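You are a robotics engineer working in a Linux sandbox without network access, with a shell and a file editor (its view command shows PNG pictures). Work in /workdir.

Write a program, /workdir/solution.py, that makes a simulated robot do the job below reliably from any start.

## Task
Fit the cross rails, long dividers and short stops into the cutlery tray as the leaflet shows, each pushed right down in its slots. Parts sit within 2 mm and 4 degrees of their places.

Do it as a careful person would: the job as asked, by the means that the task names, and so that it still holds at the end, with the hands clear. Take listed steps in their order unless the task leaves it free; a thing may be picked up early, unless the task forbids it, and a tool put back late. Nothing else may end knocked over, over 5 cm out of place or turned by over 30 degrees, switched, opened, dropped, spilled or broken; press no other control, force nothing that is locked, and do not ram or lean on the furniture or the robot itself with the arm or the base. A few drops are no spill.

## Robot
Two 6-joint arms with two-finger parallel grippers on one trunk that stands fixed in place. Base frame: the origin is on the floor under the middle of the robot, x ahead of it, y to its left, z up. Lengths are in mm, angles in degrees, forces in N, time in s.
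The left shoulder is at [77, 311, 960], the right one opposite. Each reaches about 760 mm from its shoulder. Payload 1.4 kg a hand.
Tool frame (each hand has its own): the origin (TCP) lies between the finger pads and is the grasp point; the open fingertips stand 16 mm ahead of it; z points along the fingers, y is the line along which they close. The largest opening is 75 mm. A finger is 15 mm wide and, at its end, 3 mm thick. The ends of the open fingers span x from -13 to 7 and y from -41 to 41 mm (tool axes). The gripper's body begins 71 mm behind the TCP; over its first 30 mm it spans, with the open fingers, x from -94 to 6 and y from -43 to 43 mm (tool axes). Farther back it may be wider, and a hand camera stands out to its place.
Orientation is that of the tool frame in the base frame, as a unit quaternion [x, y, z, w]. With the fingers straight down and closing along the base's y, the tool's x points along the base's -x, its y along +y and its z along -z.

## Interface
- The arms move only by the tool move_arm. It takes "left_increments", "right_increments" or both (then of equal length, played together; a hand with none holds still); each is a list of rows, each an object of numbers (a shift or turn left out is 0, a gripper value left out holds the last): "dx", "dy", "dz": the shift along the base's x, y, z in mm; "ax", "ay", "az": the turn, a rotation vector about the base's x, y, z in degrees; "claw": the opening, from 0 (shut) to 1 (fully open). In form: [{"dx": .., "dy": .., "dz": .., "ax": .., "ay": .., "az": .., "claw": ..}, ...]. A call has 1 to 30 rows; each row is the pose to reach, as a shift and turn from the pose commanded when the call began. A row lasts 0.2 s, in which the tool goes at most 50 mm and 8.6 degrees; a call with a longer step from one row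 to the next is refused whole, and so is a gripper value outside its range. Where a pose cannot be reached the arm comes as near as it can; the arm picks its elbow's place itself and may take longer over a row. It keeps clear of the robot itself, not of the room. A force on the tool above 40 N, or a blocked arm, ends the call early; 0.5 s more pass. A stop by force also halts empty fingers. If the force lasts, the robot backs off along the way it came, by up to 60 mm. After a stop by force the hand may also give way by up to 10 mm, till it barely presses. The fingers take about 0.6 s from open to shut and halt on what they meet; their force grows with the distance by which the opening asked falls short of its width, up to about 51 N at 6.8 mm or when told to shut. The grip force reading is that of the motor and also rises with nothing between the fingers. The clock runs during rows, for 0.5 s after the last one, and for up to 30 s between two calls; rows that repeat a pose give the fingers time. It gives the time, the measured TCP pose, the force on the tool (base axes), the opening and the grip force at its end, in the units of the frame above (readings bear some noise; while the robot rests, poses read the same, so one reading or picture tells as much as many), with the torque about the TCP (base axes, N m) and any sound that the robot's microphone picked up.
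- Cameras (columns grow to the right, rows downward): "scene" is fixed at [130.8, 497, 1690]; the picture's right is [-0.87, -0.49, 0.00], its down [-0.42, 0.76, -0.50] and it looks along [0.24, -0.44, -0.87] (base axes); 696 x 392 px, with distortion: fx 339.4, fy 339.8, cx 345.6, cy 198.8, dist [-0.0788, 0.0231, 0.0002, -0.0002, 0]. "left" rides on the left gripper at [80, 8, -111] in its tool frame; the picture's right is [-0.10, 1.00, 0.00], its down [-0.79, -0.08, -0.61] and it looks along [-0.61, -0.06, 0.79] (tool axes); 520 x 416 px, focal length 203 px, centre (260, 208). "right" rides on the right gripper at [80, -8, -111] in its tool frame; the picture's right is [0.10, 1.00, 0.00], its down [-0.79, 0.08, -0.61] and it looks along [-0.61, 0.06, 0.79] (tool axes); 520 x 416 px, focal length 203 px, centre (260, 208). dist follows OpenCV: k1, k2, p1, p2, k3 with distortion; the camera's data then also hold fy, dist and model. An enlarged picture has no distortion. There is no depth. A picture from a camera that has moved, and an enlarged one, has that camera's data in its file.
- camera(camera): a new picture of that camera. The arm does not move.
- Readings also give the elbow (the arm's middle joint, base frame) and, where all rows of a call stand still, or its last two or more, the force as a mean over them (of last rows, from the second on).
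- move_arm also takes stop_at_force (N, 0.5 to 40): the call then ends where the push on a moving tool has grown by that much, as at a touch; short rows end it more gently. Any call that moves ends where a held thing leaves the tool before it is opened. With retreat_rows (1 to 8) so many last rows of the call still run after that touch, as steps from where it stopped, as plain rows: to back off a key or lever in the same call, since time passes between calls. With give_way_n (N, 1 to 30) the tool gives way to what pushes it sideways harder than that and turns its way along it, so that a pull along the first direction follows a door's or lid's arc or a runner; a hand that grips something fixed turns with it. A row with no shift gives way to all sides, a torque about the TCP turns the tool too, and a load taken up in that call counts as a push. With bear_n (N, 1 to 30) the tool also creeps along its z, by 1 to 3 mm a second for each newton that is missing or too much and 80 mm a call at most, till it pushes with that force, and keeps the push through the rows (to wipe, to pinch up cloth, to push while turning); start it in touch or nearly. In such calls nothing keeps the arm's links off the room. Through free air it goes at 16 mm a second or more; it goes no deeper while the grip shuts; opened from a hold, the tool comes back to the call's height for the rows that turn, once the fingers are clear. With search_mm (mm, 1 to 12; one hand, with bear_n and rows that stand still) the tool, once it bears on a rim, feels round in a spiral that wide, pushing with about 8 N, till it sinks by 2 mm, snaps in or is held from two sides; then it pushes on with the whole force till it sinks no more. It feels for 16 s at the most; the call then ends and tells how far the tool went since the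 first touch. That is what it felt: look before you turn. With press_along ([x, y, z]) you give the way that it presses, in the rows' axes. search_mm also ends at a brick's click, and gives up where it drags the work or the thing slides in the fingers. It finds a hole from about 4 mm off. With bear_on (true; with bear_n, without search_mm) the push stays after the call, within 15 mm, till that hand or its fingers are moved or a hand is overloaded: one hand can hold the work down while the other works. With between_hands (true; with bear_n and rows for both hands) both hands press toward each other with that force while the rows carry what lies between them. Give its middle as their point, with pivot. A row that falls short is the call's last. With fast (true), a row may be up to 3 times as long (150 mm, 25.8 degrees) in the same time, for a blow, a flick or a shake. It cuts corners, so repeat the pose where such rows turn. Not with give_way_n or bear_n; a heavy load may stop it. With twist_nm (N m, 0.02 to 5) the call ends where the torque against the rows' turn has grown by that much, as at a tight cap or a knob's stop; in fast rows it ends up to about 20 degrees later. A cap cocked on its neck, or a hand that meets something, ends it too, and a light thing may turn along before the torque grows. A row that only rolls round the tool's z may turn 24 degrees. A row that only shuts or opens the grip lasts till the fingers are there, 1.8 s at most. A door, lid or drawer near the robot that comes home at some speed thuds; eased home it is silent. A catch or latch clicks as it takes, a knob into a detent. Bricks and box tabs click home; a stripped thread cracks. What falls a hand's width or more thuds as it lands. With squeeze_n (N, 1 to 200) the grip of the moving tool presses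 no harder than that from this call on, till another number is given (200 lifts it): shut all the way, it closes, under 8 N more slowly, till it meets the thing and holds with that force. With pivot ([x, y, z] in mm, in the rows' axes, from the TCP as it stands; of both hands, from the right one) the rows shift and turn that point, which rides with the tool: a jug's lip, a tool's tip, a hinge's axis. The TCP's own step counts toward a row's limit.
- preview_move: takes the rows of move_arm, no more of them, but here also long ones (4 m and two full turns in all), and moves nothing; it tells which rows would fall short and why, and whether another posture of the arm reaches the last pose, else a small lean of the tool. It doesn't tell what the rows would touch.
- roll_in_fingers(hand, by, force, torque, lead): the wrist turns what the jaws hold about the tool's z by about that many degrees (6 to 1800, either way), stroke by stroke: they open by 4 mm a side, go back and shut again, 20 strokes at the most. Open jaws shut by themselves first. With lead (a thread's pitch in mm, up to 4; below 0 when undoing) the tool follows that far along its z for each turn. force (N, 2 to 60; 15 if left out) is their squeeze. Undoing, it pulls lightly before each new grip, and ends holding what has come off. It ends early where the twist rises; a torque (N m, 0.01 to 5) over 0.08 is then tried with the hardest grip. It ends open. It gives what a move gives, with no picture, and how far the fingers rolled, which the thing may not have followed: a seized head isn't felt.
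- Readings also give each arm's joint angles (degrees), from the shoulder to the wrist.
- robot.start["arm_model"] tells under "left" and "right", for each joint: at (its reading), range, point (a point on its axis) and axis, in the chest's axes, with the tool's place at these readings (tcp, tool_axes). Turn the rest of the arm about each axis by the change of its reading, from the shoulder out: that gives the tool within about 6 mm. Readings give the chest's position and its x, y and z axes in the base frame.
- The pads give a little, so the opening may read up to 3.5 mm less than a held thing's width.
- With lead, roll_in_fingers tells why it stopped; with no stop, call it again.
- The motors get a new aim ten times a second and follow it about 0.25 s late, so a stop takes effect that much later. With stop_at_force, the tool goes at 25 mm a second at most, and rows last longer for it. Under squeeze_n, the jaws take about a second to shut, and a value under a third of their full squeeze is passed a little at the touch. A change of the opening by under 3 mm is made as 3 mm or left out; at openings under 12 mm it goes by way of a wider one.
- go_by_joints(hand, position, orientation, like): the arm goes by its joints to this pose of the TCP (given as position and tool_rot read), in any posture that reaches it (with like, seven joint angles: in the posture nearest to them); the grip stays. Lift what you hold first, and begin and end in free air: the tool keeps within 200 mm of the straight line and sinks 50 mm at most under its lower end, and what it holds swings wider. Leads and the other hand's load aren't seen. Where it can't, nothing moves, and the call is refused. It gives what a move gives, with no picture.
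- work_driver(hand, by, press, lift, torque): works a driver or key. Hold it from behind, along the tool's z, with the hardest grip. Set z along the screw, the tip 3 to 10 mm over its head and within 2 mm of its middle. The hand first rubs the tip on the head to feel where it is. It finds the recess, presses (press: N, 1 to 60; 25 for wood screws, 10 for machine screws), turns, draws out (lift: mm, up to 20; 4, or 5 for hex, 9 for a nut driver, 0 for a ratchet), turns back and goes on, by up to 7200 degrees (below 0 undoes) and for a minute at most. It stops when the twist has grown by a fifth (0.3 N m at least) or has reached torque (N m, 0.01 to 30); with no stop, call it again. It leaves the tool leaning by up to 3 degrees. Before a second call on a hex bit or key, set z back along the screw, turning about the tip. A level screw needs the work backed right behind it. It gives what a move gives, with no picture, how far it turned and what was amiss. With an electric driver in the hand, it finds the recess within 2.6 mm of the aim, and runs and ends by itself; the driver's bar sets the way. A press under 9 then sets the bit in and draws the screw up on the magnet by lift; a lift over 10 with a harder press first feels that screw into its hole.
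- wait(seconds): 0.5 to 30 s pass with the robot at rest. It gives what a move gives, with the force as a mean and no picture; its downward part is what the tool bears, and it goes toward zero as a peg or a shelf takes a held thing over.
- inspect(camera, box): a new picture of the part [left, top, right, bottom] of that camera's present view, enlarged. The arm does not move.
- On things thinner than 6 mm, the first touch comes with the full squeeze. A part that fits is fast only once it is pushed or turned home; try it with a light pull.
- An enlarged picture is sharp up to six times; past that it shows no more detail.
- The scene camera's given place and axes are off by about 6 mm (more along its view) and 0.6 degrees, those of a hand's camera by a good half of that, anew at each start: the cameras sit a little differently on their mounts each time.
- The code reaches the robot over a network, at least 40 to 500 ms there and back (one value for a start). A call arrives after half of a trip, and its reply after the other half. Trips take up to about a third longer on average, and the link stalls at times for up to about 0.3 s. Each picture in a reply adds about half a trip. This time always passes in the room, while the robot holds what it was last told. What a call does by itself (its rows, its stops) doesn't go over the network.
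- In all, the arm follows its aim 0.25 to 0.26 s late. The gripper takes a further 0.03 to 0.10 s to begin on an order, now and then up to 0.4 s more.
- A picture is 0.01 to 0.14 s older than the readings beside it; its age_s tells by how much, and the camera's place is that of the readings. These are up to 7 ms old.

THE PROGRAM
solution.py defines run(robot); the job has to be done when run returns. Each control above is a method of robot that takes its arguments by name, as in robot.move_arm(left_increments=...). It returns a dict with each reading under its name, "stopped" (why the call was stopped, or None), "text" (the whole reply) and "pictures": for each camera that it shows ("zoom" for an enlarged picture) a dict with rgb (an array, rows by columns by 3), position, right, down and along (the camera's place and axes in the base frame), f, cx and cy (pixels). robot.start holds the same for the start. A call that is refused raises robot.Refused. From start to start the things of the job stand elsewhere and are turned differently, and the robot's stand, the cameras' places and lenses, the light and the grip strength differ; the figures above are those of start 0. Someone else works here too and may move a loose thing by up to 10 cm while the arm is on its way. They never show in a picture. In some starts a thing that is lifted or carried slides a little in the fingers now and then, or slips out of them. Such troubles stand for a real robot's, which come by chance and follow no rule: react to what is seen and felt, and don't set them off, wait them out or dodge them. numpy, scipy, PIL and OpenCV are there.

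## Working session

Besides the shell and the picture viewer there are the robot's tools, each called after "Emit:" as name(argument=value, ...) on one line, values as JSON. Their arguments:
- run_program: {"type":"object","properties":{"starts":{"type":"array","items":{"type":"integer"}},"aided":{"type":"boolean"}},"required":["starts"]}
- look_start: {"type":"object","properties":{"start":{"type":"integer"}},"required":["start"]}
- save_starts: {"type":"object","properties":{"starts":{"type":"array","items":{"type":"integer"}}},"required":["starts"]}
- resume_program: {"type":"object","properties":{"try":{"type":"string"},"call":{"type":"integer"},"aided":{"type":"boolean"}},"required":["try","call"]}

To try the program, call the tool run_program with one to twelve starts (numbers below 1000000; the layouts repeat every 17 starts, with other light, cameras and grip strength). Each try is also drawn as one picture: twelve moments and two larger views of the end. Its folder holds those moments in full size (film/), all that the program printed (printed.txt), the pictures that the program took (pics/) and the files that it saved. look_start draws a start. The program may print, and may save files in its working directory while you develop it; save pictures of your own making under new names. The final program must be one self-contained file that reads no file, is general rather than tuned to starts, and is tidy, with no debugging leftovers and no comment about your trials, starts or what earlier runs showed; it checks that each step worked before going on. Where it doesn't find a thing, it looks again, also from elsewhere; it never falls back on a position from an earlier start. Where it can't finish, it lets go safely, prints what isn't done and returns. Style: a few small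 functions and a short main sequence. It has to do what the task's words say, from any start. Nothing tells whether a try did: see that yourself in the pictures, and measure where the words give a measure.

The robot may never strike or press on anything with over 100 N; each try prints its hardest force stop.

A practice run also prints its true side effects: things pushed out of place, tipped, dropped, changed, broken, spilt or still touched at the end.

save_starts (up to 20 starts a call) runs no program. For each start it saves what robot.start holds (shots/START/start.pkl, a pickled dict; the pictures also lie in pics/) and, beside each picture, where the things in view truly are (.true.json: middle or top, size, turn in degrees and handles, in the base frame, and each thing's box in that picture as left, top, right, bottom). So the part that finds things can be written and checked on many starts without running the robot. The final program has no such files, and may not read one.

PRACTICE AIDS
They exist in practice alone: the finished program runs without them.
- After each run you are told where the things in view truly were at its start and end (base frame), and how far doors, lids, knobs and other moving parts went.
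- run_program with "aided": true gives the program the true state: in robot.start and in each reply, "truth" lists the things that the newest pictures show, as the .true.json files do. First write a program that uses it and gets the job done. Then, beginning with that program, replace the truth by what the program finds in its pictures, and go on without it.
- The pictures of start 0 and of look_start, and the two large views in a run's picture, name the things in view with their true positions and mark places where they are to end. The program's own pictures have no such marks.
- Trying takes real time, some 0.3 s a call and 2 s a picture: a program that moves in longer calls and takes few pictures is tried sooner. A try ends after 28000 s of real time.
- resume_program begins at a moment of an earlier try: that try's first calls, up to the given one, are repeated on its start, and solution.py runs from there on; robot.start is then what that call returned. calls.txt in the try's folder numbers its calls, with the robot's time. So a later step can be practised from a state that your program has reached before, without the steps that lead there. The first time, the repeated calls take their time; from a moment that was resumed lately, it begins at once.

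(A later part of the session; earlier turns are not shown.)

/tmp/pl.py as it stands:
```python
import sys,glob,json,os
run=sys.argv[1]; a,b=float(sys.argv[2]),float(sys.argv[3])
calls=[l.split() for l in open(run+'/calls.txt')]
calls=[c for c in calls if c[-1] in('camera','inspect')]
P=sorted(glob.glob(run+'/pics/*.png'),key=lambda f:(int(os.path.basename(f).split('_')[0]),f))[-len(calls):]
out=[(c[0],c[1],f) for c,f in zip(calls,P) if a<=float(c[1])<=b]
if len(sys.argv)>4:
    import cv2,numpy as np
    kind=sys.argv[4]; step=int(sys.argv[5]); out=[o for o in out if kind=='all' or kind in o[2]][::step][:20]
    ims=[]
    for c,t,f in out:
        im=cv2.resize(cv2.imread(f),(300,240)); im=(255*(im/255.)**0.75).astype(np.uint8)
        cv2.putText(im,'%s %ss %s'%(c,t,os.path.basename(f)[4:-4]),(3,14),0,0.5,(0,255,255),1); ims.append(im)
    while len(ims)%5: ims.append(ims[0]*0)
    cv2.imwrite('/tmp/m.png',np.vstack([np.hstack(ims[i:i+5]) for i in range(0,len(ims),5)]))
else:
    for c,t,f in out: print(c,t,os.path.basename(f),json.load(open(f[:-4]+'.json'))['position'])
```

Emit:
run_program(starts=[243,244,245,246,247,248,249,250,251,252,253,254])

```text
start 243: the program ran to its end; ended at 677 s after 433 calls; force stops 0; side effects: none; picture: runs/031_start243/film.png
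truly, at the start (base frame, mm): cutlery tray middle [445.0, 35.0, 768.0], turned -90.0 degrees; cross rail middle [445.0, -120.0, 756.0], turned 0.0 degrees; cross rail middle [445.0, -160.0, 756.0], turned 0.0 degrees; long divider middle [445.0, -200.0, 770.0], turned -90.0 degrees; long divider middle [445.0, -240.0, 770.0], turned -90.0 degrees; long divider middle [434.0, -308.0, 765.0], turned -87.0 degrees; short stop middle [363.0, 207.0, 770.0], turned -90.0 degrees; short stop middle [418.0, 207.0, 770.0], turned -90.0 degrees; short stop middle [473.0, 207.0, 770.0], turned -90.0 degrees; short stop middle [528.0, 207.0, 770.0], turned -90.0 degrees; brown mailer front wall middle [308.0, 520.0, 741.0], turned to 0.0 degrees (shut 90.0, open 0.0); brown mailer right front ear middle [309.0, 410.0, 741.0], turned to -0.0 degrees (shut 90.0, open 0.0); brown mailer middle [395.0, 520.0, 741.0], turned -90.0 degrees; brown mailer right outer wall middle [395.0, 401.0, 741.0], turned to -0.0 degrees (shut 90.0, open 0.0); brown mailer left front ear middle [309.0, 630.0, 741.0], turned to -0.0 degrees (shut 90.0, open 0.0); brown mailer right wall top middle [395.0, 367.0, 741.0], turned to 0.0 degrees (shut 90.0, open 0.0)
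truly, at the end (base frame, mm): cutlery tray middle [445.0, 35.0, 768.0], turned -90.0 degrees; cross rail middle [435.0, 35.0, 757.0], turned 90.0 degrees; cross rail middle [355.0, 35.0, 757.0], turned 90.0 degrees; long divider middle [444.0, 87.0, 771.0], turned -90.0 degrees; long divider middle [445.0, 35.0, 771.0], turned -90.0 degrees; long divider middle [445.0, -16.0, 771.0], turned -90.0 degrees; short stop middle [495.0, -43.0, 772.0], turned -90.0 degrees; short stop middle [540.0, 9.0, 772.0], turned -90.0 degrees; short stop middle [494.0, 61.0, 772.0], turned -89.0 degrees; short stop middle [540.0, 112.0, 771.0], turned -90.0 degrees; brown mailer right front ear middle [309.0, 410.0, 741.0], turned to -0.0 degrees (shut 90.0, open 0.0); brown mailer front wall middle [308.0, 520.0, 741.0], turned to 0.0 degrees (shut 90.0, open 0.0); brown mailer right outer wall middle [395.0, 401.0, 741.0], turned to -0.0 degrees (shut 90.0, open 0.0); brown mailer right wall top middle [395.0, 367.0, 741.0], turned to 0.0 degrees (shut 90.0, open 0.0); brown mailer right inner wall middle [395.0, 334.0, 741.0], turned to 0.0 degrees (shut 90.0, open 0.0); brown mailer middle [395.0, 520.0, 741.0], turned -90.0 degrees
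truly, parts that move: brown mailer front wall turns from 90 (shut) to 0 (open) degrees: 0 at the start, 0 to 0 on the way, 0 at the end; brown mailer right front ear turns from 90 (shut) to 0 (open) degrees: -0 at the start, -0 to -0 on the way, -0 at the end; brown mailer right outer wall turns from 90 (shut) to 0 (open) degrees: -0 at the start, -0 to -0 on the way, -0 at the end; brown mailer left front ear turns from 90 (shut) to 0 (open) degrees: -0 at the start, -0 to -0 on the way, -0 at the end; brown mailer right wall top turns from 90 (shut) to 0 (open) degrees: 0 at the start, 0 to 0 on the way, 0 at the end; brown mailer right inner wall turns from 90 (shut) to 0 (open) degrees: 0 at the start, 0 to 0 on the way, 0 at the end; brown mailer right back ear turns from 90 (shut) to 0 (open) degrees: 0 at the start, 0 to 0 on the way, 0 at the end; brown mailer right lid wing turns from 90 (shut) to 0 (open) degrees: 0 at the start, 0 to 0 on the way, 0 at the end
All nine parts are seated.

start 244: the program ran to its end; ended at 664 s after 432 calls; force stops 0; side effects: none; picture: runs/031_start244/film.png
truly, at the start (base frame, mm): cutlery tray middle [393.0, -185.0, 768.0], turned -91.0 degrees; cross rail middle [345.0, -320.0, 756.0], turned 0.0 degrees; cross rail middle [345.0, -360.0, 756.0], turned 0.0 degrees; long divider middle [345.0, -400.0, 770.0], turned -90.0 degrees; long divider middle [345.0, -440.0, 770.0], turned -90.0 degrees; long divider middle [352.0, -507.0, 765.0], turned -90.0 degrees; short stop middle [263.0, 7.0, 770.0], turned -90.0 degrees; short stop middle [318.0, 7.0, 770.0], turned -90.0 degrees; short stop middle [373.0, 7.0, 770.0], turned -90.0 degrees; short stop middle [428.0, 7.0, 770.0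], turned -90.0 degrees; brown mailer middle [295.0, 320.0, 741.0], turned -90.0 degrees; brown mailer back wall middle [382.0, 320.0, 741.0], turned to -0.0 degrees (shut 90.0, open 0.0); brown mailer left outer wall middle [295.0, 439.0, 741.0], turned to -0.0 degrees (shut 90.0, open 0.0); brown mailer left back ear middle [381.0, 430.0, 741.0], turned to 0.0 degrees (shut 90.0, open 0.0); brown mailer front wall middle [208.0, 320.0, 741.0], turned to 0.0 degrees (shut 90.0, open 0.0); brown mailer left wall top middle [295.0, 473.0, 741.0], turned to 0.0 degrees (shut 90.0, open 0.0)
truly, at the end (base frame, mm): cutlery tray middle [393.0, -185.0, 768.0], turned -91.0 degrees; cross rail middle [383.0, -185.0, 757.0], turned 89.0 degrees; cross rail middle [303.0, -184.0, 757.0], turned 89.0 degrees; long divider middle [393.0, -133.0, 771.0], turned -91.0 degrees; long divider middle [392.0, -185.0, 771.0], turned -91.0 degrees; long divider middle [392.0, -236.0, 771.0], turned -91.0 degrees; short stop middle [442.0, -160.0, 771.0], turned -91.0 degrees; short stop middle [442.0, -262.0, 772.0], turned -91.0 degrees; short stop middle [487.0, -211.0, 772.0], turned -90.0 degrees; short stop middle [489.0, -109.0, 771.0], turned -91.0 degrees; brown mailer left outer wall middle [295.0, 439.0, 741.0], turned to -0.0 degrees (shut 90.0, open 0.0); brown mailer left back ear middle [381.0, 430.0, 741.0], turned to 0.0 degrees (shut 90.0, open 0.0); brown mailer middle [295.0, 320.0, 741.0], turned -90.0 degrees; brown mailer front wall middle [208.0, 320.0, 741.0], turned to 0.0 degrees (shut 90.0, open 0.0); brown mailer back wall middle [382.0, 320.0, 741.0], turned to -0.0 degrees (shut 90.0, open 0.0); brown mailer lid middle [468.0, 320.0, 741.0], turned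 to -0.0 degrees (shut 90.0, open 0.0)
truly, parts that move: brown mailer back wall turns from 90 (shut) to 0 (open) degrees: -0 at the start, -0 to -0 on the way, -0 at the end; brown mailer left outer wall turns from 90 (shut) to 0 (open) degrees: -0 at the start, -0 to -0 on the way, -0 at the end; brown mailer left back ear turns from 90 (shut) to 0 (open) degrees: 0 at the start, 0 to 0 on the way, 0 at the end; brown mailer front wall turns from 90 (shut) to 0 (open) degrees: 0 at the start, 0 to 0 on the way, 0 at the end; brown mailer left wall top turns from 90 (shut) to 0 (open) degrees: 0 at the start, 0 to 0 on the way, 0 at the end; brown mailer right outer wall turns from 90 (shut) to 0 (open) degrees: -0 at the start, -0 to -0 on the way, -0 at the end; brown mailer right wall top turns from 90 (shut) to 0 (open) degrees: 0 at the start, 0 to 0 on the way, 0 at the end; brown mailer right back ear turns from 90 (shut) to 0 (open) degrees: 0 at the start, 0 to 0 on the way, 0 at the end
All nine parts are seated.

start 245: the program ran to its end; ended at 672 s after 466 calls; force stops 0; side effects: none; picture: runs/031_start245/film.png
truly, at the start (base frame, mm): cutlery tray middle [545.0, 35.0, 768.0], turned -90.0 degrees; cross rail middle [545.0, -120.0, 756.0], turned 0.0 degrees; cross rail middle [545.0, -160.0, 756.0], turned 0.0 degrees; long divider middle [545.0, -200.0, 770.0], turned -90.0 degrees; long divider middle [545.0, -240.0, 770.0], turned -90.0 degrees; long divider middle [545.0, -280.0, 770.0], turned -90.0 degrees; short stop middle [463.0, 207.0, 770.0], turned -90.0 degrees; short stop middle [518.0, 207.0, 770.0], turned -90.0 degrees; short stop middle [573.0, 207.0, 770.0], turned -90.0 degrees;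 short stop middle [628.0, 207.0, 770.0], turned -90.0 degrees; brown mailer front wall middle [408.0, 520.0, 741.0], turned to 0.0 degrees (shut 90.0, open 0.0); brown mailer right front ear middle [409.0, 410.0, 741.0], turned to -0.0 degrees (shut 90.0, open 0.0); brown mailer left front ear middle [409.0, 630.0, 741.0], turned to -0.0 degrees (shut 90.0, open 0.0); brown mailer middle [495.0, 520.0, 741.0], turned -90.0 degrees; brown mailer right outer wall middle [495.0, 401.0, 741.0], turned to -0.0 degrees (shut 90.0, open 0.0); brown mailer right wall top middle [495.0, 367.0, 741.0], turned to 0.0 degrees (shut 90.0, open 0.0)
truly, at the end (base frame, mm): cutlery tray middle [536.0, 36.0, 768.0], turned -90.0 degrees; cross rail middle [526.0, 36.0, 757.0], turned 90.0 degrees; cross rail middle [446.0, 35.0, 757.0], turned 90.0 degrees; long divider middle [536.0, 88.0, 771.0], turned -90.0 degrees; long divider middle [537.0, 36.0, 771.0], turned -90.0 degrees; long divider middle [536.0, -15.0, 771.0], turned -90.0 degrees; short stop middle [631.0, 12.0, 771.0], turned -90.0 degrees; short stop middle [631.0, 114.0, 771.0], turned -90.0 degrees; short stop middle [586.0, 63.0, 772.0], turned -89.0 degrees; short stop middle [587.0, -41.0, 771.0], turned -90.0 degrees; brown mailer right front ear middle [409.0, 410.0, 741.0], turned to -0.0 degrees (shut 90.0, open 0.0); brown mailer front wall middle [408.0, 520.0, 741.0], turned to 0.0 degrees (shut 90.0, open 0.0); brown mailer right outer wall middle [495.0, 401.0, 741.0], turned to -0.0 degrees (shut 90.0, open 0.0); brown mailer right wall top middle [495.0, 367.0, 741.0], turned to 0.0 degrees (shut 90.0, open 0.0); brown mailer left front ear middle [409.0, 630.0, 741.0], turned to -0.0 degrees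 (shut 90.0, open 0.0); brown mailer middle [495.0, 520.0, 741.0], turned -90.0 degrees
truly, parts that move: brown mailer front wall turns from 90 (shut) to 0 (open) degrees: 0 at the start, 0 to 0 on the way, 0 at the end; brown mailer right front ear turns from 90 (shut) to 0 (open) degrees: -0 at the start, -0 to -0 on the way, -0 at the end; brown mailer left front ear turns from 90 (shut) to 0 (open) degrees: -0 at the start, -0 to -0 on the way, -0 at the end; brown mailer right outer wall turns from 90 (shut) to 0 (open) degrees: -0 at the start, -0 to -0 on the way, -0 at the end; brown mailer right wall top turns from 90 (shut) to 0 (open) degrees: 0 at the start, 0 to 0 on the way, 0 at the end; brown mailer right inner wall turns from 90 (shut) to 0 (open) degrees: 0 at the start, 0 to 0 on the way, 0 at the end; brown mailer right back ear turns from 90 (shut) to 0 (open) degrees: 0 at the start, 0 to 0 on the way, 0 at the end; brown mailer right lid wing turns from 90 (shut) to 0 (open) degrees: 0 at the start, 0 to 0 on the way, 0 at the end
All nine parts are seated.

start 246: the program ran to its end; ended at 614 s after 430 calls; force stops 0; side effects: none; picture: runs/031_start246/film.png
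truly, at the start (base frame, mm): cutlery tray middle [445.0, 35.0, 768.0], turned -90.0 degrees; cross rail middle [445.0, -120.0, 756.0], turned 0.0 degrees; cross rail middle [445.0, -160.0, 756.0], turned 0.0 degrees; long divider middle [445.0, -200.0, 770.0], turned -90.0 degrees; long divider middle [445.0, -240.0, 770.0], turned -90.0 degrees; long divider middle [445.0, -280.0, 770.0], turned -90.0 degrees; short stop middle [363.0, 207.0, 770.0], turned -90.0 degrees; short stop middle [418.0, 207.0, 770.0], turned -90.0 degrees; short stop middle [473.0, 207.0, 770.0], turned -90.0 degrees; short stop middle [528.0, 207.0, 770.0], turned -90.0 degrees; brown mailer right inner wall middle [395.0, 334.0, 741.0], turned to 0.0 degrees (shut 90.0, open 0.0); brown mailer right wall top middle [395.0, 367.0, 741.0], turned to 0.0 degrees (shut 90.0, open 0.0); brown mailer right front ear middle [309.0, 410.0, 741.0], turned to -0.0 degrees (shut 90.0, open 0.0); brown mailer right outer wall middle [395.0, 401.0, 741.0], turned to -0.0 degrees (shut 90.0, open 0.0); brown mailer right back ear middle [481.0, 410.0, 741.0], turned to 0.0 degrees (shut 90.0, open 0.0); brown mailer front wall middle [308.0, 520.0, 741.0], turned to 0.0 degrees (shut 90.0, open 0.0)
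truly, at the end (base frame, mm): cutlery tray middle [445.0, 35.0, 768.0], turned -90.0 degrees; cross rail middle [435.0, 35.0, 757.0], turned 90.0 degrees; cross rail middle [355.0, 35.0, 757.0], turned 90.0 degrees; long divider middle [445.0, 87.0, 771.0], turned -90.0 degrees; long divider middle [446.0, 35.0, 771.0], turned -90.0 degrees; long divider middle [445.0, -16.0, 771.0], turned -90.0 degrees; short stop middle [495.0, -43.0, 772.0], turned -90.0 degrees; short stop middle [495.0, 61.0, 772.0], turned -89.0 degrees; short stop middle [540.0, 112.0, 771.0], turned -90.0 degrees; short stop middle [540.0, 10.0, 772.0], turned -90.0 degrees; brown mailer right front ear middle [309.0, 410.0, 741.0], turned to -0.0 degrees (shut 90.0, open 0.0); brown mailer right outer wall middle [395.0, 401.0, 741.0], turned to -0.0 degrees (shut 90.0, open 0.0); brown mailer front wall middle [308.0, 520.0, 741.0], turned to 0.0 degrees (shut 90.0, open 0.0); brown mailer right wall top middle [395.0, 367.0, 741.0], turned to 0.0 degrees (shut 90.0, open 0.0); brown mailer right inner wall middle [395.0, 334.0, 741.0], turned to 0.0 degrees (shut 90.0, open 0.0); brown mailer middle [395.0, 520.0, 741.0], turned -90.0 degrees
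truly, parts that move: brown mailer right inner wall turns from 90 (shut) to 0 (open) degrees: 0 at the start, 0 to 0 on the way, 0 at the end; brown mailer right wall top turns from 90 (shut) to 0 (open) degrees: 0 at the start, 0 to 0 on the way, 0 at the end; brown mailer right front ear turns from 90 (shut) to 0 (open) degrees: -0 at the start, -0 to -0 on the way, -0 at the end; brown mailer right outer wall turns from 90 (shut) to 0 (open) degrees: -0 at the start, -0 to -0 on the way, -0 at the end; brown mailer right back ear turns from 90 (shut) to 0 (open) degrees: 0 at the start, 0 to 0 on the way, 0 at the end; brown mailer front wall turns from 90 (shut) to 0 (open) degrees: 0 at the start, 0 to 0 on the way, 0 at the end; brown mailer right lid wing turns from 90 (shut) to 0 (open) degrees: 0 at the start, 0 to 0 on the way, 0 at the end; brown mailer back wall turns from 90 (shut) to 0 (open) degrees: -0 at the start, -0 to -0 on the way, -0 at the end
All nine parts are seated.

start 247: the program ran to its end; ended at 682 s after 485 calls; force stops 0; side effects: none; picture: runs/031_start247/film.png
truly, at the start (base frame, mm): cutlery tray middle [345.0, -165.0, 768.0], turned -90.0 degrees; cross rail middle [345.0, -320.0, 756.0], turned 0.0 degrees; cross rail middle [329.0, -360.0, 756.0], turned 0.0 degrees; long divider middle [345.0, -400.0, 770.0], turned -90.0 degrees; long divider middle [345.0, -440.0, 770.0], turned -90.0 degrees; long divider middle [386.0, -504.0, 765.0], turned -91.0 degrees; short stop middle [263.0, 7.0, 770.0], turned -90.0 degrees; short stop middle [318.0, 7.0, 770.0], turned -90.0 degrees; short stop middle [373.0, 7.0, 770.0], turned -90.0 degrees; short stop middle [428.0, 7.0, 770.0],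 turned -90.0 degrees; brown mailer right inner wall middle [295.0, 134.0, 741.0], turned to 0.0 degrees (shut 90.0, open 0.0); brown mailer right wall top middle [295.0, 167.0, 741.0], turned to 0.0 degrees (shut 90.0, open 0.0); brown mailer right outer wall middle [295.0, 201.0, 741.0], turned to -0.0 degrees (shut 90.0, open 0.0); brown mailer right front ear middle [209.0, 210.0, 741.0], turned to -0.0 degrees (shut 90.0, open 0.0); brown mailer right back ear middle [381.0, 210.0, 741.0], turned to 0.0 degrees (shut 90.0, open 0.0); brown mailer right lid wing middle [468.0, 221.0, 741.0], turned to 0.0 degrees (shut 90.0, open 0.0)
truly, at the end (base frame, mm): cutlery tray middle [345.0, -165.0, 768.0], turned -90.0 degrees; cross rail middle [335.0, -165.0, 757.0], turned 90.0 degrees; cross rail middle [255.0, -165.0, 757.0], turned 90.0 degrees; long divider middle [345.0, -113.0, 771.0], turned -90.0 degrees; long divider middle [344.0, -165.0, 771.0], turned -90.0 degrees; long divider middle [345.0, -216.0, 771.0], turned -90.0 degrees; short stop middle [439.0, -190.0, 772.0], turned -90.0 degrees; short stop middle [394.0, -139.0, 771.0], turned -90.0 degrees; short stop middle [395.0, -241.0, 772.0], turned -90.0 degrees; short stop middle [440.0, -88.0, 771.0], turned -90.0 degrees; brown mailer left outer wall middle [295.0, 439.0, 741.0], turned to -0.0 degrees (shut 90.0, open 0.0); brown mailer left wall top middle [295.0, 473.0, 741.0], turned to 0.0 degrees (shut 90.0, open 0.0); brown mailer left front ear middle [209.0, 430.0, 741.0], turned to -0.0 degrees (shut 90.0, open 0.0); brown mailer left inner wall middle [295.0, 506.0, 741.0], turned to 0.0 degrees (shut 90.0, open 0.0); brown mailer left back ear middle [381.0, 430.0, 741.0], turned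 to 0.0 degrees (shut 90.0, open 0.0); brown mailer middle [295.0, 320.0, 741.0], turned -90.0 degrees
truly, parts that move: brown mailer right inner wall turns from 90 (shut) to 0 (open) degrees: 0 at the start, 0 to 0 on the way, 0 at the end; brown mailer right wall top turns from 90 (shut) to 0 (open) degrees: 0 at the start, 0 to 0 on the way, 0 at the end; brown mailer right outer wall turns from 90 (shut) to 0 (open) degrees: -0 at the start, -0 to -0 on the way, -0 at the end; brown mailer right front ear turns from 90 (shut) to 0 (open) degrees: -0 at the start, -0 to -0 on the way, -0 at the end; brown mailer right back ear turns from 90 (shut) to 0 (open) degrees: 0 at the start, 0 to 0 on the way, 0 at the end; brown mailer right lid wing turns from 90 (shut) to 0 (open) degrees: 0 at the start, 0 to 0 on the way, 0 at the end; brown mailer back wall turns from 90 (shut) to 0 (open) degrees: -0 at the start, -0 to -0 on the way, -0 at the end; brown mailer left outer wall turns from 90 (shut) to 0 (open) degrees: -0 at the start, -0 to -0 on the way, -0 at the end
All nine parts are seated.

start 248: the program ran to its end; ended at 664 s after 431 calls; force stops 0; side effects: none; picture: runs/031_start248/film.png
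truly, at the start (base frame, mm): cutlery tray middle [445.0, 35.0, 768.0], turned -90.0 degrees; cross rail middle [445.0, -120.0, 756.0], turned 0.0 degrees; cross rail middle [445.0, -160.0, 756.0], turned 0.0 degrees; long divider middle [445.0, -200.0, 770.0], turned -90.0 degrees; long divider middle [445.0, -240.0, 770.0], turned -90.0 degrees; long divider middle [462.0, -307.0, 765.0], turned -90.0 degrees; short stop middle [363.0, 207.0, 770.0], turned -90.0 degrees; short stop middle [418.0, 207.0, 770.0], turned -90.0 degrees; short stop middle [473.0, 207.0, 770.0], turned -90.0 degrees; short stop middle [528.0, 207.0, 770.0], turned -90.0 degrees; brown mailer right front ear middle [309.0, 410.0, 741.0], turned to -0.0 degrees (shut 90.0, open 0.0); brown mailer front wall middle [308.0, 520.0, 741.0], turned to 0.0 degrees (shut 90.0, open 0.0); brown mailer middle [395.0, 520.0, 741.0], turned -90.0 degrees; brown mailer right outer wall middle [395.0, 401.0, 741.0], turned to -0.0 degrees (shut 90.0, open 0.0); brown mailer right wall top middle [395.0, 367.0, 741.0], turned to 0.0 degrees (shut 90.0, open 0.0); brown mailer left front ear middle [309.0, 630.0, 741.0], turned to -0.0 degrees (shut 90.0, open 0.0)
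truly, at the end (base frame, mm): cutlery tray middle [445.0, 35.0, 768.0], turned -90.0 degrees; cross rail middle [435.0, 35.0, 757.0], turned 90.0 degrees; cross rail middle [355.0, 35.0, 757.0], turned 90.0 degrees; long divider middle [444.0, 87.0, 771.0], turned -90.0 degrees; long divider middle [445.0, 35.0, 771.0], turned -90.0 degrees; long divider middle [445.0, -16.0, 771.0], turned -90.0 degrees; short stop middle [495.0, -43.0, 772.0], turned -90.0 degrees; short stop middle [494.0, 61.0, 772.0], turned -90.0 degrees; short stop middle [540.0, 9.0, 772.0], turned -89.0 degrees; short stop middle [540.0, 113.0, 771.0], turned -90.0 degrees; brown mailer front wall middle [308.0, 520.0, 741.0], turned to 0.0 degrees (shut 90.0, open 0.0); brown mailer right outer wall middle [395.0, 401.0, 741.0], turned to -0.0 degrees (shut 90.0, open 0.0); brown mailer right inner wall middle [395.0, 334.0, 741.0], turned to 0.0 degrees (shut 90.0, open 0.0); brown mailer middle [395.0, 520.0, 741.0], turned -90.0 degrees; brown mailer right back ear middle [481.0, 410.0, 741.0], turned to 0.0 degrees (shut 90.0, open 0.0); brown mailer left front ear middle [309.0, 630.0, 741.0], turned to -0.0 degrees (shut 90.0, open 0.0)
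truly, parts that move: brown mailer right front ear turns from 90 (shut) to 0 (open) degrees: -0 at the start, -0 to -0 on the way, -0 at the end; brown mailer front wall turns from 90 (shut) to 0 (open) degrees: 0 at the start, 0 to 0 on the way, 0 at the end; brown mailer right outer wall turns from 90 (shut) to 0 (open) degrees: -0 at the start, -0 to -0 on the way, -0 at the end; brown mailer right wall top turns from 90 (shut) to 0 (open) degrees: 0 at the start, 0 to 0 on the way, 0 at the end; brown mailer left front ear turns from 90 (shut) to 0 (open) degrees: -0 at the start, -0 to -0 on the way, -0 at the end; brown mailer right inner wall turns from 90 (shut) to 0 (open) degrees: 0 at the start, 0 to 0 on the way, 0 at the end; brown mailer right back ear turns from 90 (shut) to 0 (open) degrees: 0 at the start, 0 to 0 on the way, 0 at the end; brown mailer right lid wing turns from 90 (shut) to 0 (open) degrees: 0 at the start, 0 to 0 on the way, 0 at the end
All nine parts are seated.

start 249: the program ran to its end; ended at 1091 s after 566 calls; force stops 0; side effects: none; picture: runs/031_start249/film.png
truly, at the start (base frame, mm): cutlery tray middle [445.0, 35.0, 768.0], turned -90.0 degrees; cross rail middle [445.0, -120.0, 756.0], turned 0.0 degrees; cross rail middle [445.0, -160.0, 756.0], turned 0.0 degrees; long divider middle [445.0, -200.0, 770.0], turned -90.0 degrees; long divider middle [445.0, -240.0, 770.0], turned -90.0 degrees; long divider middle [445.0, -280.0, 770.0], turned -90.0 degrees; short stop middle [363.0, 207.0, 770.0], turned -90.0 degrees; short stop middle [418.0, 207.0, 770.0], turned -90.0 degrees; short stop middle [473.0, 207.0, 770.0], turned -90.0 degrees; short stop middle [528.0, 207.0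, 770.0], turned -90.0 degrees; brown mailer right inner wall middle [395.0, 334.0, 741.0], turned to 0.0 degrees (shut 90.0, open 0.0); brown mailer right wall top middle [395.0, 367.0, 741.0], turned to 0.0 degrees (shut 90.0, open 0.0); brown mailer right outer wall middle [395.0, 401.0, 741.0], turned to -0.0 degrees (shut 90.0, open 0.0); brown mailer right front ear middle [309.0, 410.0, 741.0], turned to -0.0 degrees (shut 90.0, open 0.0); brown mailer right back ear middle [481.0, 410.0, 741.0], turned to 0.0 degrees (shut 90.0, open 0.0); brown mailer right lid wing middle [568.0, 420.0, 741.0], turned to 0.0 degrees (shut 90.0, open 0.0)
truly, at the end (base frame, mm): cutlery tray middle [445.0, 35.0, 768.0], turned -90.0 degrees; cross rail middle [435.0, 35.0, 757.0], turned 90.0 degrees; cross rail middle [355.0, 35.0, 757.0], turned -90.0 degrees; long divider middle [444.0, 87.0, 771.0], turned -90.0 degrees; long divider middle [444.0, 35.0, 771.0], turned -90.0 degrees; long divider middle [445.0, -16.0, 771.0], turned -90.0 degrees; short stop middle [495.0, -43.0, 772.0], turned -90.0 degrees; short stop middle [539.0, 10.0, 771.0], turned -89.0 degrees; short stop middle [494.0, 61.0, 771.0], turned -90.0 degrees; short stop middle [540.0, 113.0, 771.0], turned -90.0 degrees; brown mailer right front ear middle [309.0, 410.0, 741.0], turned to -0.0 degrees (shut 90.0, open 0.0); brown mailer front wall middle [308.0, 520.0, 741.0], turned to 0.0 degrees (shut 90.0, open 0.0); brown mailer right outer wall middle [395.0, 401.0, 741.0], turned to -0.0 degrees (shut 90.0, open 0.0); brown mailer middle [395.0, 520.0, 741.0], turned -90.0 degrees; brown mailer right back ear middle [481.0, 410.0, 741.0], turned to 0.0 degrees (shut 90.0, open 0.0); brown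 mailer back wall middle [482.0, 520.0, 741.0], turned to -0.0 degrees (shut 90.0, open 0.0)
truly, parts that move: brown mailer right inner wall turns from 90 (shut) to 0 (open) degrees: 0 at the start, 0 to 0 on the way, 0 at the end; brown mailer right wall top turns from 90 (shut) to 0 (open) degrees: 0 at the start, 0 to 0 on the way, 0 at the end; brown mailer right outer wall turns from 90 (shut) to 0 (open) degrees: -0 at the start, -0 to -0 on the way, -0 at the end; brown mailer right front ear turns from 90 (shut) to 0 (open) degrees: -0 at the start, -0 to -0 on the way, -0 at the end; brown mailer right back ear turns from 90 (shut) to 0 (open) degrees: 0 at the start, 0 to 0 on the way, 0 at the end; brown mailer right lid wing turns from 90 (shut) to 0 (open) degrees: 0 at the start, 0 to 0 on the way, 0 at the end; brown mailer front wall turns from 90 (shut) to 0 (open) degrees: 0 at the start, 0 to 0 on the way, 0 at the end; brown mailer back wall turns from 90 (shut) to 0 (open) degrees: -0 at the start, -0 to -0 on the way, -0 at the end
Trying again: a cross rail slipped out of the fingers.
Trying again: the hand does not get to a cross rail.
Trying again: a cross rail slipped out of the fingers.
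Trying again: a short stop is not under the hand.
All nine parts are seated.

start 250: the program ran to its end; ended at 916 s after 478 calls; force stops 0; side effects: none; picture: runs/031_start250/film.png
truly, at the start (base frame, mm): cutlery tray middle [345.0, -165.0, 768.0], turned -90.0 degrees; cross rail middle [345.0, -320.0, 756.0], turned 0.0 degrees; cross rail middle [345.0, -360.0, 756.0], turned 0.0 degrees; long divider middle [345.0, -400.0, 770.0], turned -90.0 degrees; long divider middle [345.0, -440.0, 770.0], turned -90.0 degrees; long divider middle [384.0, -501.0, 765.0], turned -86.0 degrees; short stop middle [263.0, 7.0, 770.0], turned -90.0 degrees; short stop middle [318.0, 7.0, 770.0], turned -90.0 degrees; short stop middle [373.0, 7.0, 770.0], turned -90.0 degrees; short stop middle [428.0, 7.0, 770.0], turned -90.0 degrees; brown mailer middle [295.0, 320.0, 741.0], turned -90.0 degrees; brown mailer back wall middle [382.0, 320.0, 741.0], turned to -0.0 degrees (shut 90.0, open 0.0); brown mailer left outer wall middle [295.0, 439.0, 741.0], turned to -0.0 degrees (shut 90.0, open 0.0); brown mailer left back ear middle [381.0, 430.0, 741.0], turned to 0.0 degrees (shut 90.0, open 0.0); brown mailer front wall middle [208.0, 320.0, 741.0], turned to 0.0 degrees (shut 90.0, open 0.0); brown mailer left wall top middle [295.0, 473.0, 741.0], turned to 0.0 degrees (shut 90.0, open 0.0)
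truly, at the end (base frame, mm): cutlery tray middle [345.0, -165.0, 768.0], turned -90.0 degrees; cross rail middle [335.0, -165.0, 757.0], turned 90.0 degrees; cross rail middle [255.0, -165.0, 757.0], turned 90.0 degrees; long divider middle [344.0, -113.0, 771.0], turned -90.0 degrees; long divider middle [344.0, -165.0, 771.0], turned -90.0 degrees; long divider middle [345.0, -216.0, 771.0], turned -90.0 degrees; short stop middle [395.0, -242.0, 772.0], turned -90.0 degrees; short stop middle [394.0, -139.0, 771.0], turned -90.0 degrees; short stop middle [439.0, -190.0, 772.0], turned -90.0 degrees; short stop middle [440.0, -88.0, 771.0], turned -90.0 degrees; brown mailer left front ear middle [209.0, 430.0, 741.0], turned to -0.0 degrees (shut 90.0, open 0.0); brown mailer left outer wall middle [295.0, 439.0, 741.0], turned to -0.0 degrees (shut 90.0, open 0.0); brown mailer left wall top middle [295.0, 473.0, 741.0], turned to 0.0 degrees (shut 90.0, open 0.0); brown mailer middle [295.0, 320.0, 741.0], turned -90.0 degrees; brown mailer front wall middle [208.0, 320.0, 741.0], turned to 0.0 degrees (shut 90.0, open 0.0); brown mailer left inner wall middle [295.0, 506.0, 741.0], turned to 0.0 degrees (shut 90.0, open 0.0)
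truly, parts that move: brown mailer back wall turns from 90 (shut) to 0 (open) degrees: -0 at the start, -0 to -0 on the way, -0 at the end; brown mailer left outer wall turns from 90 (shut) to 0 (open) degrees: -0 at the start, -0 to -0 on the way, -0 at the end; brown mailer left back ear turns from 90 (shut) to 0 (open) degrees: 0 at the start, 0 to 0 on the way, 0 at the end; brown mailer front wall turns from 90 (shut) to 0 (open) degrees: 0 at the start, 0 to 0 on the way, 0 at the end; brown mailer left wall top turns from 90 (shut) to 0 (open) degrees: 0 at the start, 0 to 0 on the way, 0 at the end; brown mailer right outer wall turns from 90 (shut) to 0 (open) degrees: -0 at the start, -0 to -0 on the way, -0 at the end; brown mailer right wall top turns from 90 (shut) to 0 (open) degrees: 0 at the start, 0 to 0 on the way, 0 at the end; brown mailer right back ear turns from 90 (shut) to 0 (open) degrees: 0 at the start, 0 to 0 on the way, 0 at the end
All nine parts are seated.

start 251: the program ran to its end; ended at 731 s after 431 calls; force stops 0; side effects: none; picture: runs/031_start251/film.png
truly, at the start (base frame, mm): cutlery tray middle [396.0, 163.0, 768.0], turned -45.0 degrees; cross rail middle [506.0, 53.0, 756.0], turned 45.0 degrees; cross rail middle [534.0, 25.0, 756.0], turned 45.0 degrees; long divider middle [562.0, -4.0, 770.0], turned -45.0 degrees; long divider middle [590.0, -32.0, 770.0], turned -45.0 degrees; long divider middle [619.0, -60.0, 770.0], turned -45.0 degrees; short stop middle [216.0, 226.0, 770.0], turned -45.0 degrees; short stop middle [255.0, 265.0, 770.0], turned -45.0 degrees; short stop middle [294.0, 304.0, 770.0], turned -45.0 degrees; short stop middle [333.0, 343.0, 770.0], turned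 -45.0 degrees; brown mailer right inner wall middle [149.0, 339.0, 741.0], turned to 0.0 degrees (shut 90.0, open 0.0); brown mailer right wall top middle [126.0, 362.0, 741.0], turned to 0.0 degrees (shut 90.0, open 0.0); brown mailer right outer wall middle [102.0, 386.0, 741.0], turned to -0.0 degrees (shut 90.0, open 0.0); brown mailer right back ear middle [156.0, 453.0, 741.0], turned to 0.0 degrees (shut 90.0, open 0.0); brown mailer right lid wing middle [210.0, 522.0, 741.0], turned to 0.0 degrees (shut 90.0, open 0.0); cutlery tray leaflet middle [620.0, 380.0, 873.0], turned -30.0 degrees
truly, at the end (base frame, mm): cutlery tray middle [396.0, 162.0, 768.0], turned -45.0 degrees; cross rail middle [389.0, 156.0, 757.0], turned 135.0 degrees; cross rail middle [333.0, 99.0, 757.0], turned 135.0 degrees; long divider middle [396.0, 163.0, 771.0], turned -45.0 degrees; long divider middle [433.0, 127.0, 771.0], turned -45.0 degrees; long divider middle [359.0, 199.0, 771.0], turned -45.0 degrees; short stop middle [413.0, 217.0, 771.0], turned -45.0 degrees; short stop middle [486.0, 144.0, 772.0], turned -45.0 degrees; short stop middle [408.0, 284.0, 771.0], turned -45.0 degrees; short stop middle [481.0, 212.0, 771.0], turned -45.0 degrees; brown mailer right lid wing middle [210.0, 522.0, 741.0], turned to 0.0 degrees (shut 90.0, open 0.0); brown mailer right back ear middle [156.0, 453.0, 741.0], turned to 0.0 degrees (shut 90.0, open 0.0); brown mailer right inner wall middle [149.0, 339.0, 741.0], turned to 0.0 degrees (shut 90.0, open 0.0); brown mailer right wall top middle [126.0, 362.0, 741.0], turned to 0.0 degrees (shut 90.0, open 0.0); brown mailer right outer wall middle [102.0, 386.0, 741.0], turned to -0.0 degrees (shut 90.0, open 0.0);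 brown mailer lid middle [140.0, 592.0, 741.0], turned to -0.0 degrees (shut 90.0, open 0.0)
truly, parts that move: brown mailer right inner wall turns from 90 (shut) to 0 (open) degrees: 0 at the start, 0 to 0 on the way, 0 at the end; brown mailer right wall top turns from 90 (shut) to 0 (open) degrees: 0 at the start, 0 to 0 on the way, 0 at the end; brown mailer right outer wall turns from 90 (shut) to 0 (open) degrees: -0 at the start, -0 to -0 on the way, -0 at the end; brown mailer right back ear turns from 90 (shut) to 0 (open) degrees: 0 at the start, 0 to 0 on the way, 0 at the end; brown mailer right lid wing turns from 90 (shut) to 0 (open) degrees: 0 at the start, 0 to 0 on the way, 0 at the end; brown mailer lid turns from 90 (shut) to 0 (open) degrees: -0 at the start, -0 to -0 on the way, -0 at the end; brown mailer right front ear turns from 90 (shut) to 0 (open) degrees: -0 at the start, -0 to -0 on the way, -0 at the end; brown mailer back wall turns from 90 (shut) to 0 (open) degrees: -0 at the start, -0 to -0 on the way, -0 at the end
All nine parts are seated.

start 252: the program ran to its end; ended at 784 s after 494 calls; force stops 0; side effects: none; picture: runs/031_start252/film.png
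truly, at the start (base frame, mm): cutlery tray middle [545.0, 35.0, 768.0], turned -90.0 degrees; cross rail middle [545.0, -120.0, 756.0], turned 0.0 degrees; cross rail middle [545.0, -160.0, 756.0], turned 0.0 degrees; long divider middle [545.0, -200.0, 770.0], turned -90.0 degrees; long divider middle [545.0, -240.0, 770.0], turned -90.0 degrees; long divider middle [547.0, -304.0, 765.0], turned -90.0 degrees; short stop middle [463.0, 207.0, 770.0], turned -90.0 degrees; short stop middle [518.0, 207.0, 770.0], turned -90.0 degrees; short stop middle [573.0, 207.0, 770.0], turned -90.0 degrees; short stop middle [628.0, 207.0, 770.0], turned -90.0 degrees; brown mailer front wall middle [408.0, 520.0, 741.0], turned to 0.0 degrees (shut 90.0, open 0.0); brown mailer right front ear middle [409.0, 410.0, 741.0], turned to -0.0 degrees (shut 90.0, open 0.0); brown mailer left front ear middle [409.0, 630.0, 741.0], turned to -0.0 degrees (shut 90.0, open 0.0); brown mailer middle [495.0, 520.0, 741.0], turned -90.0 degrees; brown mailer right outer wall middle [495.0, 401.0, 741.0], turned to -0.0 degrees (shut 90.0, open 0.0); brown mailer right wall top middle [495.0, 367.0, 741.0], turned to 0.0 degrees (shut 90.0, open 0.0)
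truly, at the end (base frame, mm): cutlery tray middle [536.0, 38.0, 768.0], turned -89.0 degrees; cross rail middle [526.0, 38.0, 757.0], turned 91.0 degrees; cross rail middle [446.0, 36.0, 757.0], turned 91.0 degrees; long divider middle [535.0, 89.0, 771.0], turned -89.0 degrees; long divider middle [535.0, 38.0, 771.0], turned -89.0 degrees; long divider middle [537.0, -13.0, 771.0], turned -89.0 degrees; short stop middle [630.0, 117.0, 771.0], turned -89.0 degrees; short stop middle [631.0, 14.0, 771.0], turned -89.0 degrees; short stop middle [588.0, -39.0, 772.0], turned -89.0 degrees; short stop middle [586.0, 65.0, 772.0], turned -90.0 degrees; brown mailer right front ear middle [409.0, 410.0, 741.0], turned to -0.0 degrees (shut 90.0, open 0.0); brown mailer front wall middle [408.0, 520.0, 741.0], turned to 0.0 degrees (shut 90.0, open 0.0); brown mailer right outer wall middle [495.0, 401.0, 741.0], turned to -0.0 degrees (shut 90.0, open 0.0); brown mailer right wall top middle [495.0, 367.0, 741.0], turned to 0.0 degrees (shut 90.0, open 0.0); brown mailer right inner wall middle [495.0, 334.0, 741.0], turned to 0.0 degrees (shut 90.0, open 0.0); brown mailer middle [495.0, 520.0, 741.0], turned -90.0 degrees
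truly, parts that move: brown mailer front wall turns from 90 (shut) to 0 (open) degrees: 0 at the start, 0 to 0 on the way, 0 at the end; brown mailer right front ear turns from 90 (shut) to 0 (open) degrees: -0 at the start, -0 to -0 on the way, -0 at the end; brown mailer left front ear turns from 90 (shut) to 0 (open) degrees: -0 at the start, -0 to -0 on the way, -0 at the end; brown mailer right outer wall turns from 90 (shut) to 0 (open) degrees: -0 at the start, -0 to -0 on the way, -0 at the end; brown mailer right wall top turns from 90 (shut) to 0 (open) degrees: 0 at the start, 0 to 0 on the way, 0 at the end; brown mailer right inner wall turns from 90 (shut) to 0 (open) degrees: 0 at the start, 0 to 0 on the way, 0 at the end; brown mailer right back ear turns from 90 (shut) to 0 (open) degrees: 0 at the start, 0 to 0 on the way, 0 at the end; brown mailer right lid wing turns from 90 (shut) to 0 (open) degrees: 0 at the start, 0 to 0 on the way, 0 at the end
All nine parts are seated.

start 253: the program ran to its end; ended at 634 s after 426 calls; force stops 0; side effects: none; picture: runs/031_start253/film.png
truly, at the start (base frame, mm): cutlery tray middle [445.0, 35.0, 768.0], turned -90.0 degrees; cross rail middle [445.0, -120.0, 756.0], turned 0.0 degrees; cross rail middle [445.0, -160.0, 756.0], turned 0.0 degrees; long divider middle [445.0, -200.0, 770.0], turned -90.0 degrees; long divider middle [445.0, -240.0, 770.0], turned -90.0 degrees; long divider middle [554.0, -301.0, 765.0], turned -88.0 degrees; short stop middle [363.0, 207.0, 770.0], turned -90.0 degrees; short stop middle [418.0, 207.0, 770.0], turned -90.0 degrees; short stop middle [473.0, 207.0, 770.0], turned -90.0 degrees; short stop middle [528.0, 207.0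, 770.0], turned -90.0 degrees; brown mailer right inner wall middle [395.0, 334.0, 741.0], turned to 0.0 degrees (shut 90.0, open 0.0); brown mailer right wall top middle [395.0, 367.0, 741.0], turned to 0.0 degrees (shut 90.0, open 0.0); brown mailer right front ear middle [309.0, 410.0, 741.0], turned to -0.0 degrees (shut 90.0, open 0.0); brown mailer right outer wall middle [395.0, 401.0, 741.0], turned to -0.0 degrees (shut 90.0, open 0.0); brown mailer right back ear middle [481.0, 410.0, 741.0], turned to 0.0 degrees (shut 90.0, open 0.0)
truly, at the end (base frame, mm): cutlery tray middle [445.0, 35.0, 768.0], turned -90.0 degrees; cross rail middle [435.0, 35.0, 757.0], turned 90.0 degrees; cross rail middle [355.0, 35.0, 757.0], turned 90.0 degrees; long divider middle [444.0, 86.0, 771.0], turned -90.0 degrees; long divider middle [445.0, -17.0, 771.0], turned -90.0 degrees; long divider middle [444.0, 35.0, 771.0], turned -90.0 degrees; short stop middle [495.0, -43.0, 771.0], turned -90.0 degrees; short stop middle [494.0, 61.0, 771.0], turned -90.0 degrees; short stop middle [539.0, 10.0, 772.0], turned -89.0 degrees; short stop middle [540.0, 112.0, 771.0], turned -90.0 degrees; brown mailer right front ear middle [309.0, 410.0, 741.0], turned to -0.0 degrees (shut 90.0, open 0.0); brown mailer front wall middle [308.0, 520.0, 741.0], turned to 0.0 degrees (shut 90.0, open 0.0); brown mailer right outer wall middle [395.0, 401.0, 741.0], turned to -0.0 degrees (shut 90.0, open 0.0); brown mailer right wall top middle [395.0, 367.0, 741.0], turned to 0.0 degrees (shut 90.0, open 0.0); brown mailer right inner wall middle [395.0, 334.0, 741.0], turned to 0.0 degrees (shut 90.0, open 0.0); brown mailer middle [395.0, 520.0, 741.0], turned -90.0 degrees
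truly, parts that move: brown mailer right inner wall turns from 90 (shut) to 0 (open) degrees: 0 at the start, 0 to 0 on the way, 0 at the end; brown mailer right wall top turns from 90 (shut) to 0 (open) degrees: 0 at the start, 0 to 0 on the way, 0 at the end; brown mailer right front ear turns from 90 (shut) to 0 (open) degrees: -0 at the start, -0 to -0 on the way, -0 at the end; brown mailer right outer wall turns from 90 (shut) to 0 (open) degrees: -0 at the start, -0 to -0 on the way, -0 at the end; brown mailer right back ear turns from 90 (shut) to 0 (open) degrees: 0 at the start, 0 to 0 on the way, 0 at the end; brown mailer front wall turns from 90 (shut) to 0 (open) degrees: 0 at the start, 0 to 0 on the way, 0 at the end; brown mailer right lid wing turns from 90 (shut) to 0 (open) degrees: 0 at the start, 0 to 0 on the way, 0 at the end; brown mailer back wall turns from 90 (shut) to 0 (open) degrees: -0 at the start, -0 to -0 on the way, -0 at the end
All nine parts are seated.

start 254: the program ran to its end; ended at 769 s after 278 calls; force stops 0; side effects: none; picture: runs/031_start254/film.png
truly, at the start (base frame, mm): cutlery tray middle [445.0, 35.0, 768.0], turned -90.0 degrees; cross rail middle [496.0, -96.0, 751.0], turned -1.0 degrees; cross rail middle [445.0, -160.0, 756.0], turned 0.0 degrees; long divider middle [445.0, -200.0, 770.0], turned -90.0 degrees; long divider middle [445.0, -240.0, 770.0], turned -90.0 degrees; long divider middle [445.0, -280.0, 770.0], turned -90.0 degrees; short stop middle [363.0, 207.0, 770.0], turned -90.0 degrees; short stop middle [418.0, 207.0, 770.0], turned -90.0 degrees; short stop middle [473.0, 207.0, 770.0], turned -90.0 degrees; short stop middle [528.0, 207.0, 770.0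], turned -90.0 degrees; brown mailer right front ear middle [309.0, 410.0, 741.0], turned to -0.0 degrees (shut 90.0, open 0.0); brown mailer front wall middle [308.0, 520.0, 741.0], turned to 0.0 degrees (shut 90.0, open 0.0); brown mailer middle [395.0, 520.0, 741.0], turned -90.0 degrees; brown mailer right outer wall middle [395.0, 401.0, 741.0], turned to -0.0 degrees (shut 90.0, open 0.0); brown mailer right wall top middle [395.0, 367.0, 741.0], turned to 0.0 degrees (shut 90.0, open 0.0); brown mailer left front ear middle [309.0, 630.0, 741.0], turned to -0.0 degrees (shut 90.0, open 0.0)
truly, at the end (base frame, mm): cutlery tray middle [445.0, 35.0, 768.0], turned -90.0 degrees; cross rail middle [492.0, -96.0, 751.0], turned -3.0 degrees; cross rail middle [355.0, 35.0, 757.0], turned 90.0 degrees; long divider middle [445.0, -200.0, 770.0], turned -90.0 degrees; long divider middle [445.0, -240.0, 770.0], turned -90.0 degrees; long divider middle [445.0, -280.0, 770.0], turned -90.0 degrees; short stop middle [363.0, 207.0, 770.0], turned -90.0 degrees; short stop middle [418.0, 207.0, 770.0], turned -90.0 degrees; short stop middle [473.0, 207.0, 770.0], turned -90.0 degrees; short stop middle [528.0, 207.0, 770.0], turned -90.0 degrees; brown mailer right front ear middle [309.0, 410.0, 741.0], turned to -0.0 degrees (shut 90.0, open 0.0); brown mailer front wall middle [308.0, 520.0, 741.0], turned to 0.0 degrees (shut 90.0, open 0.0); brown mailer right outer wall middle [395.0, 401.0, 741.0], turned to -0.0 degrees (shut 90.0, open 0.0); brown mailer right wall top middle [395.0, 367.0, 741.0], turned to 0.0 degrees (shut 90.0, open 0.0); brown mailer right inner wall middle [395.0, 334.0, 741.0], turned to 0.0 degrees (shut 90.0, open 0.0); brown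 mailer middle [395.0, 520.0, 741.0], turned -90.0 degrees
truly, parts that move: brown mailer right front ear turns from 90 (shut) to 0 (open) degrees: -0 at the start, -0 to -0 on the way, -0 at the end; brown mailer front wall turns from 90 (shut) to 0 (open) degrees: 0 at the start, 0 to 0 on the way, 0 at the end; brown mailer right outer wall turns from 90 (shut) to 0 (open) degrees: -0 at the start, -0 to -0 on the way, -0 at the end; brown mailer right wall top turns from 90 (shut) to 0 (open) degrees: 0 at the start, 0 to 0 on the way, 0 at the end; brown mailer left front ear turns from 90 (shut) to 0 (open) degrees: -0 at the start, -0 to -0 on the way, -0 at the end; brown mailer right inner wall turns from 90 (shut) to 0 (open) degrees: 0 at the start, 0 to 0 on the way, 0 at the end; brown mailer right back ear turns from 90 (shut) to 0 (open) degrees: 0 at the start, 0 to 0 on the way, 0 at the end; brown mailer right lid wing turns from 90 (shut) to 0 (open) degrees: 0 at the start, 0 to 0 on the way, 0 at the end
Trying again: the hand does not get to a cross rail.
Trying again: the hand does not get to a cross rail.
Trying again: the hand does not get to a cross rail.
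Trying again: the hand does not get to a cross rail.
Trying again: the hand does not get to a cross rail.
Trying again: the hand does not get to a cross rail.
Trying again: the hand does not get to a cross rail.
Stopped: too many tries at a cross rail.
Not fitted: 1 cross rail, 3 long divider, 4 short stop
```

```bash
cd /workdir; cp solution.py dev/final_v2.txt; python3 /tmp/pl.py runs/031_start254 40 330 all 1; sed -n '1,110p' runs/031_start254/calls.txt | awk '{printf "%s:%s:%s ", $1,$2,substr($4,1,3)}'
```

```text
1:1.7:mov 2:5.2:mov 3:5.5:cam 4:11.3:mov 5:11.6:cam 6:17.6:mov 7:17.9:cam 8:21.9:mov 9:22.2:cam 10:26.2:mov 11:26.6:cam 12:32.2:mov 13:35.3:mov 14:35.6:cam 15:41.8:mov 16:42.1:cam 17:46.1:mov 18:46.5:cam 19:50.5:mov 20:50.8:cam 21:54.6:mov 22:54.9:cam 23:58.6:mov 24:58.9:cam 25:64.3:mov 26:64.6:cam 27:92.7:mov 28:95.8:mov 29:96.2:cam 30:98.8:mov 31:99.2:cam 32:101.2:mov 33:102.4:mov 34:104.3:mov 35:106.2:mov 36:108.0:mov 37:114.0:mov 38:119.6:mov 39:120.0:ins 40:120.6:cam 41:122.7:mov 42:124.0:mov 43:125.2:mov 44:125.6:ins 45:126.2:cam 46:127.7:mov 47:129.1:mov 48:129.5:ins 49:130.0:cam 50:137.2:mov 51:138.2:mov 52:138.6:ins 53:139.2:cam 54:141.8:mov 55:142.2:ins 56:142.8:cam 57:144.6:mov 58:144.9:ins 59:145.5:cam 60:147.6:mov 61:149.2:mov 62:151.2:mov 63:153.5:mov 64:153.8:ins 65:154.3:cam 66:156.1:mov 67:162.4:mov 68:162.8:cam 69:165.3:mov 70:165.7:cam 71:167.7:mov 72:169.0:mov 73:170.3:mov 74:171.5:mov 75:172.7:mov 76:175.3:mov 77:177.0:mov 78:179.2:mov 79:184.8:mov 80:185.2:cam 81:185.8:ins 82:191.8:mov 83:195.8:mov 84:196.1:cam 85:196.8:ins 86:202.7:mov 87:207.3:mov 88:207.8:cam 89:208.3:ins 90:234.6:mov 91:235.0:cam 92:237.3:mov 93:240.3:mov 94:241.5:mov 95:244.4:mov 96:245.5:mov 97:247.1:mov 98:249.4:mov 99:251.0:mov 100:253.6:mov 101:253.9:cam 102:254.5:ins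 103:261.0:mov 104:261.3:cam 105:261.9:ins 106:267.2:mov 107:272.8:mov 108:273.1:cam 109:273.7:ins 110:290.3:mov 
```

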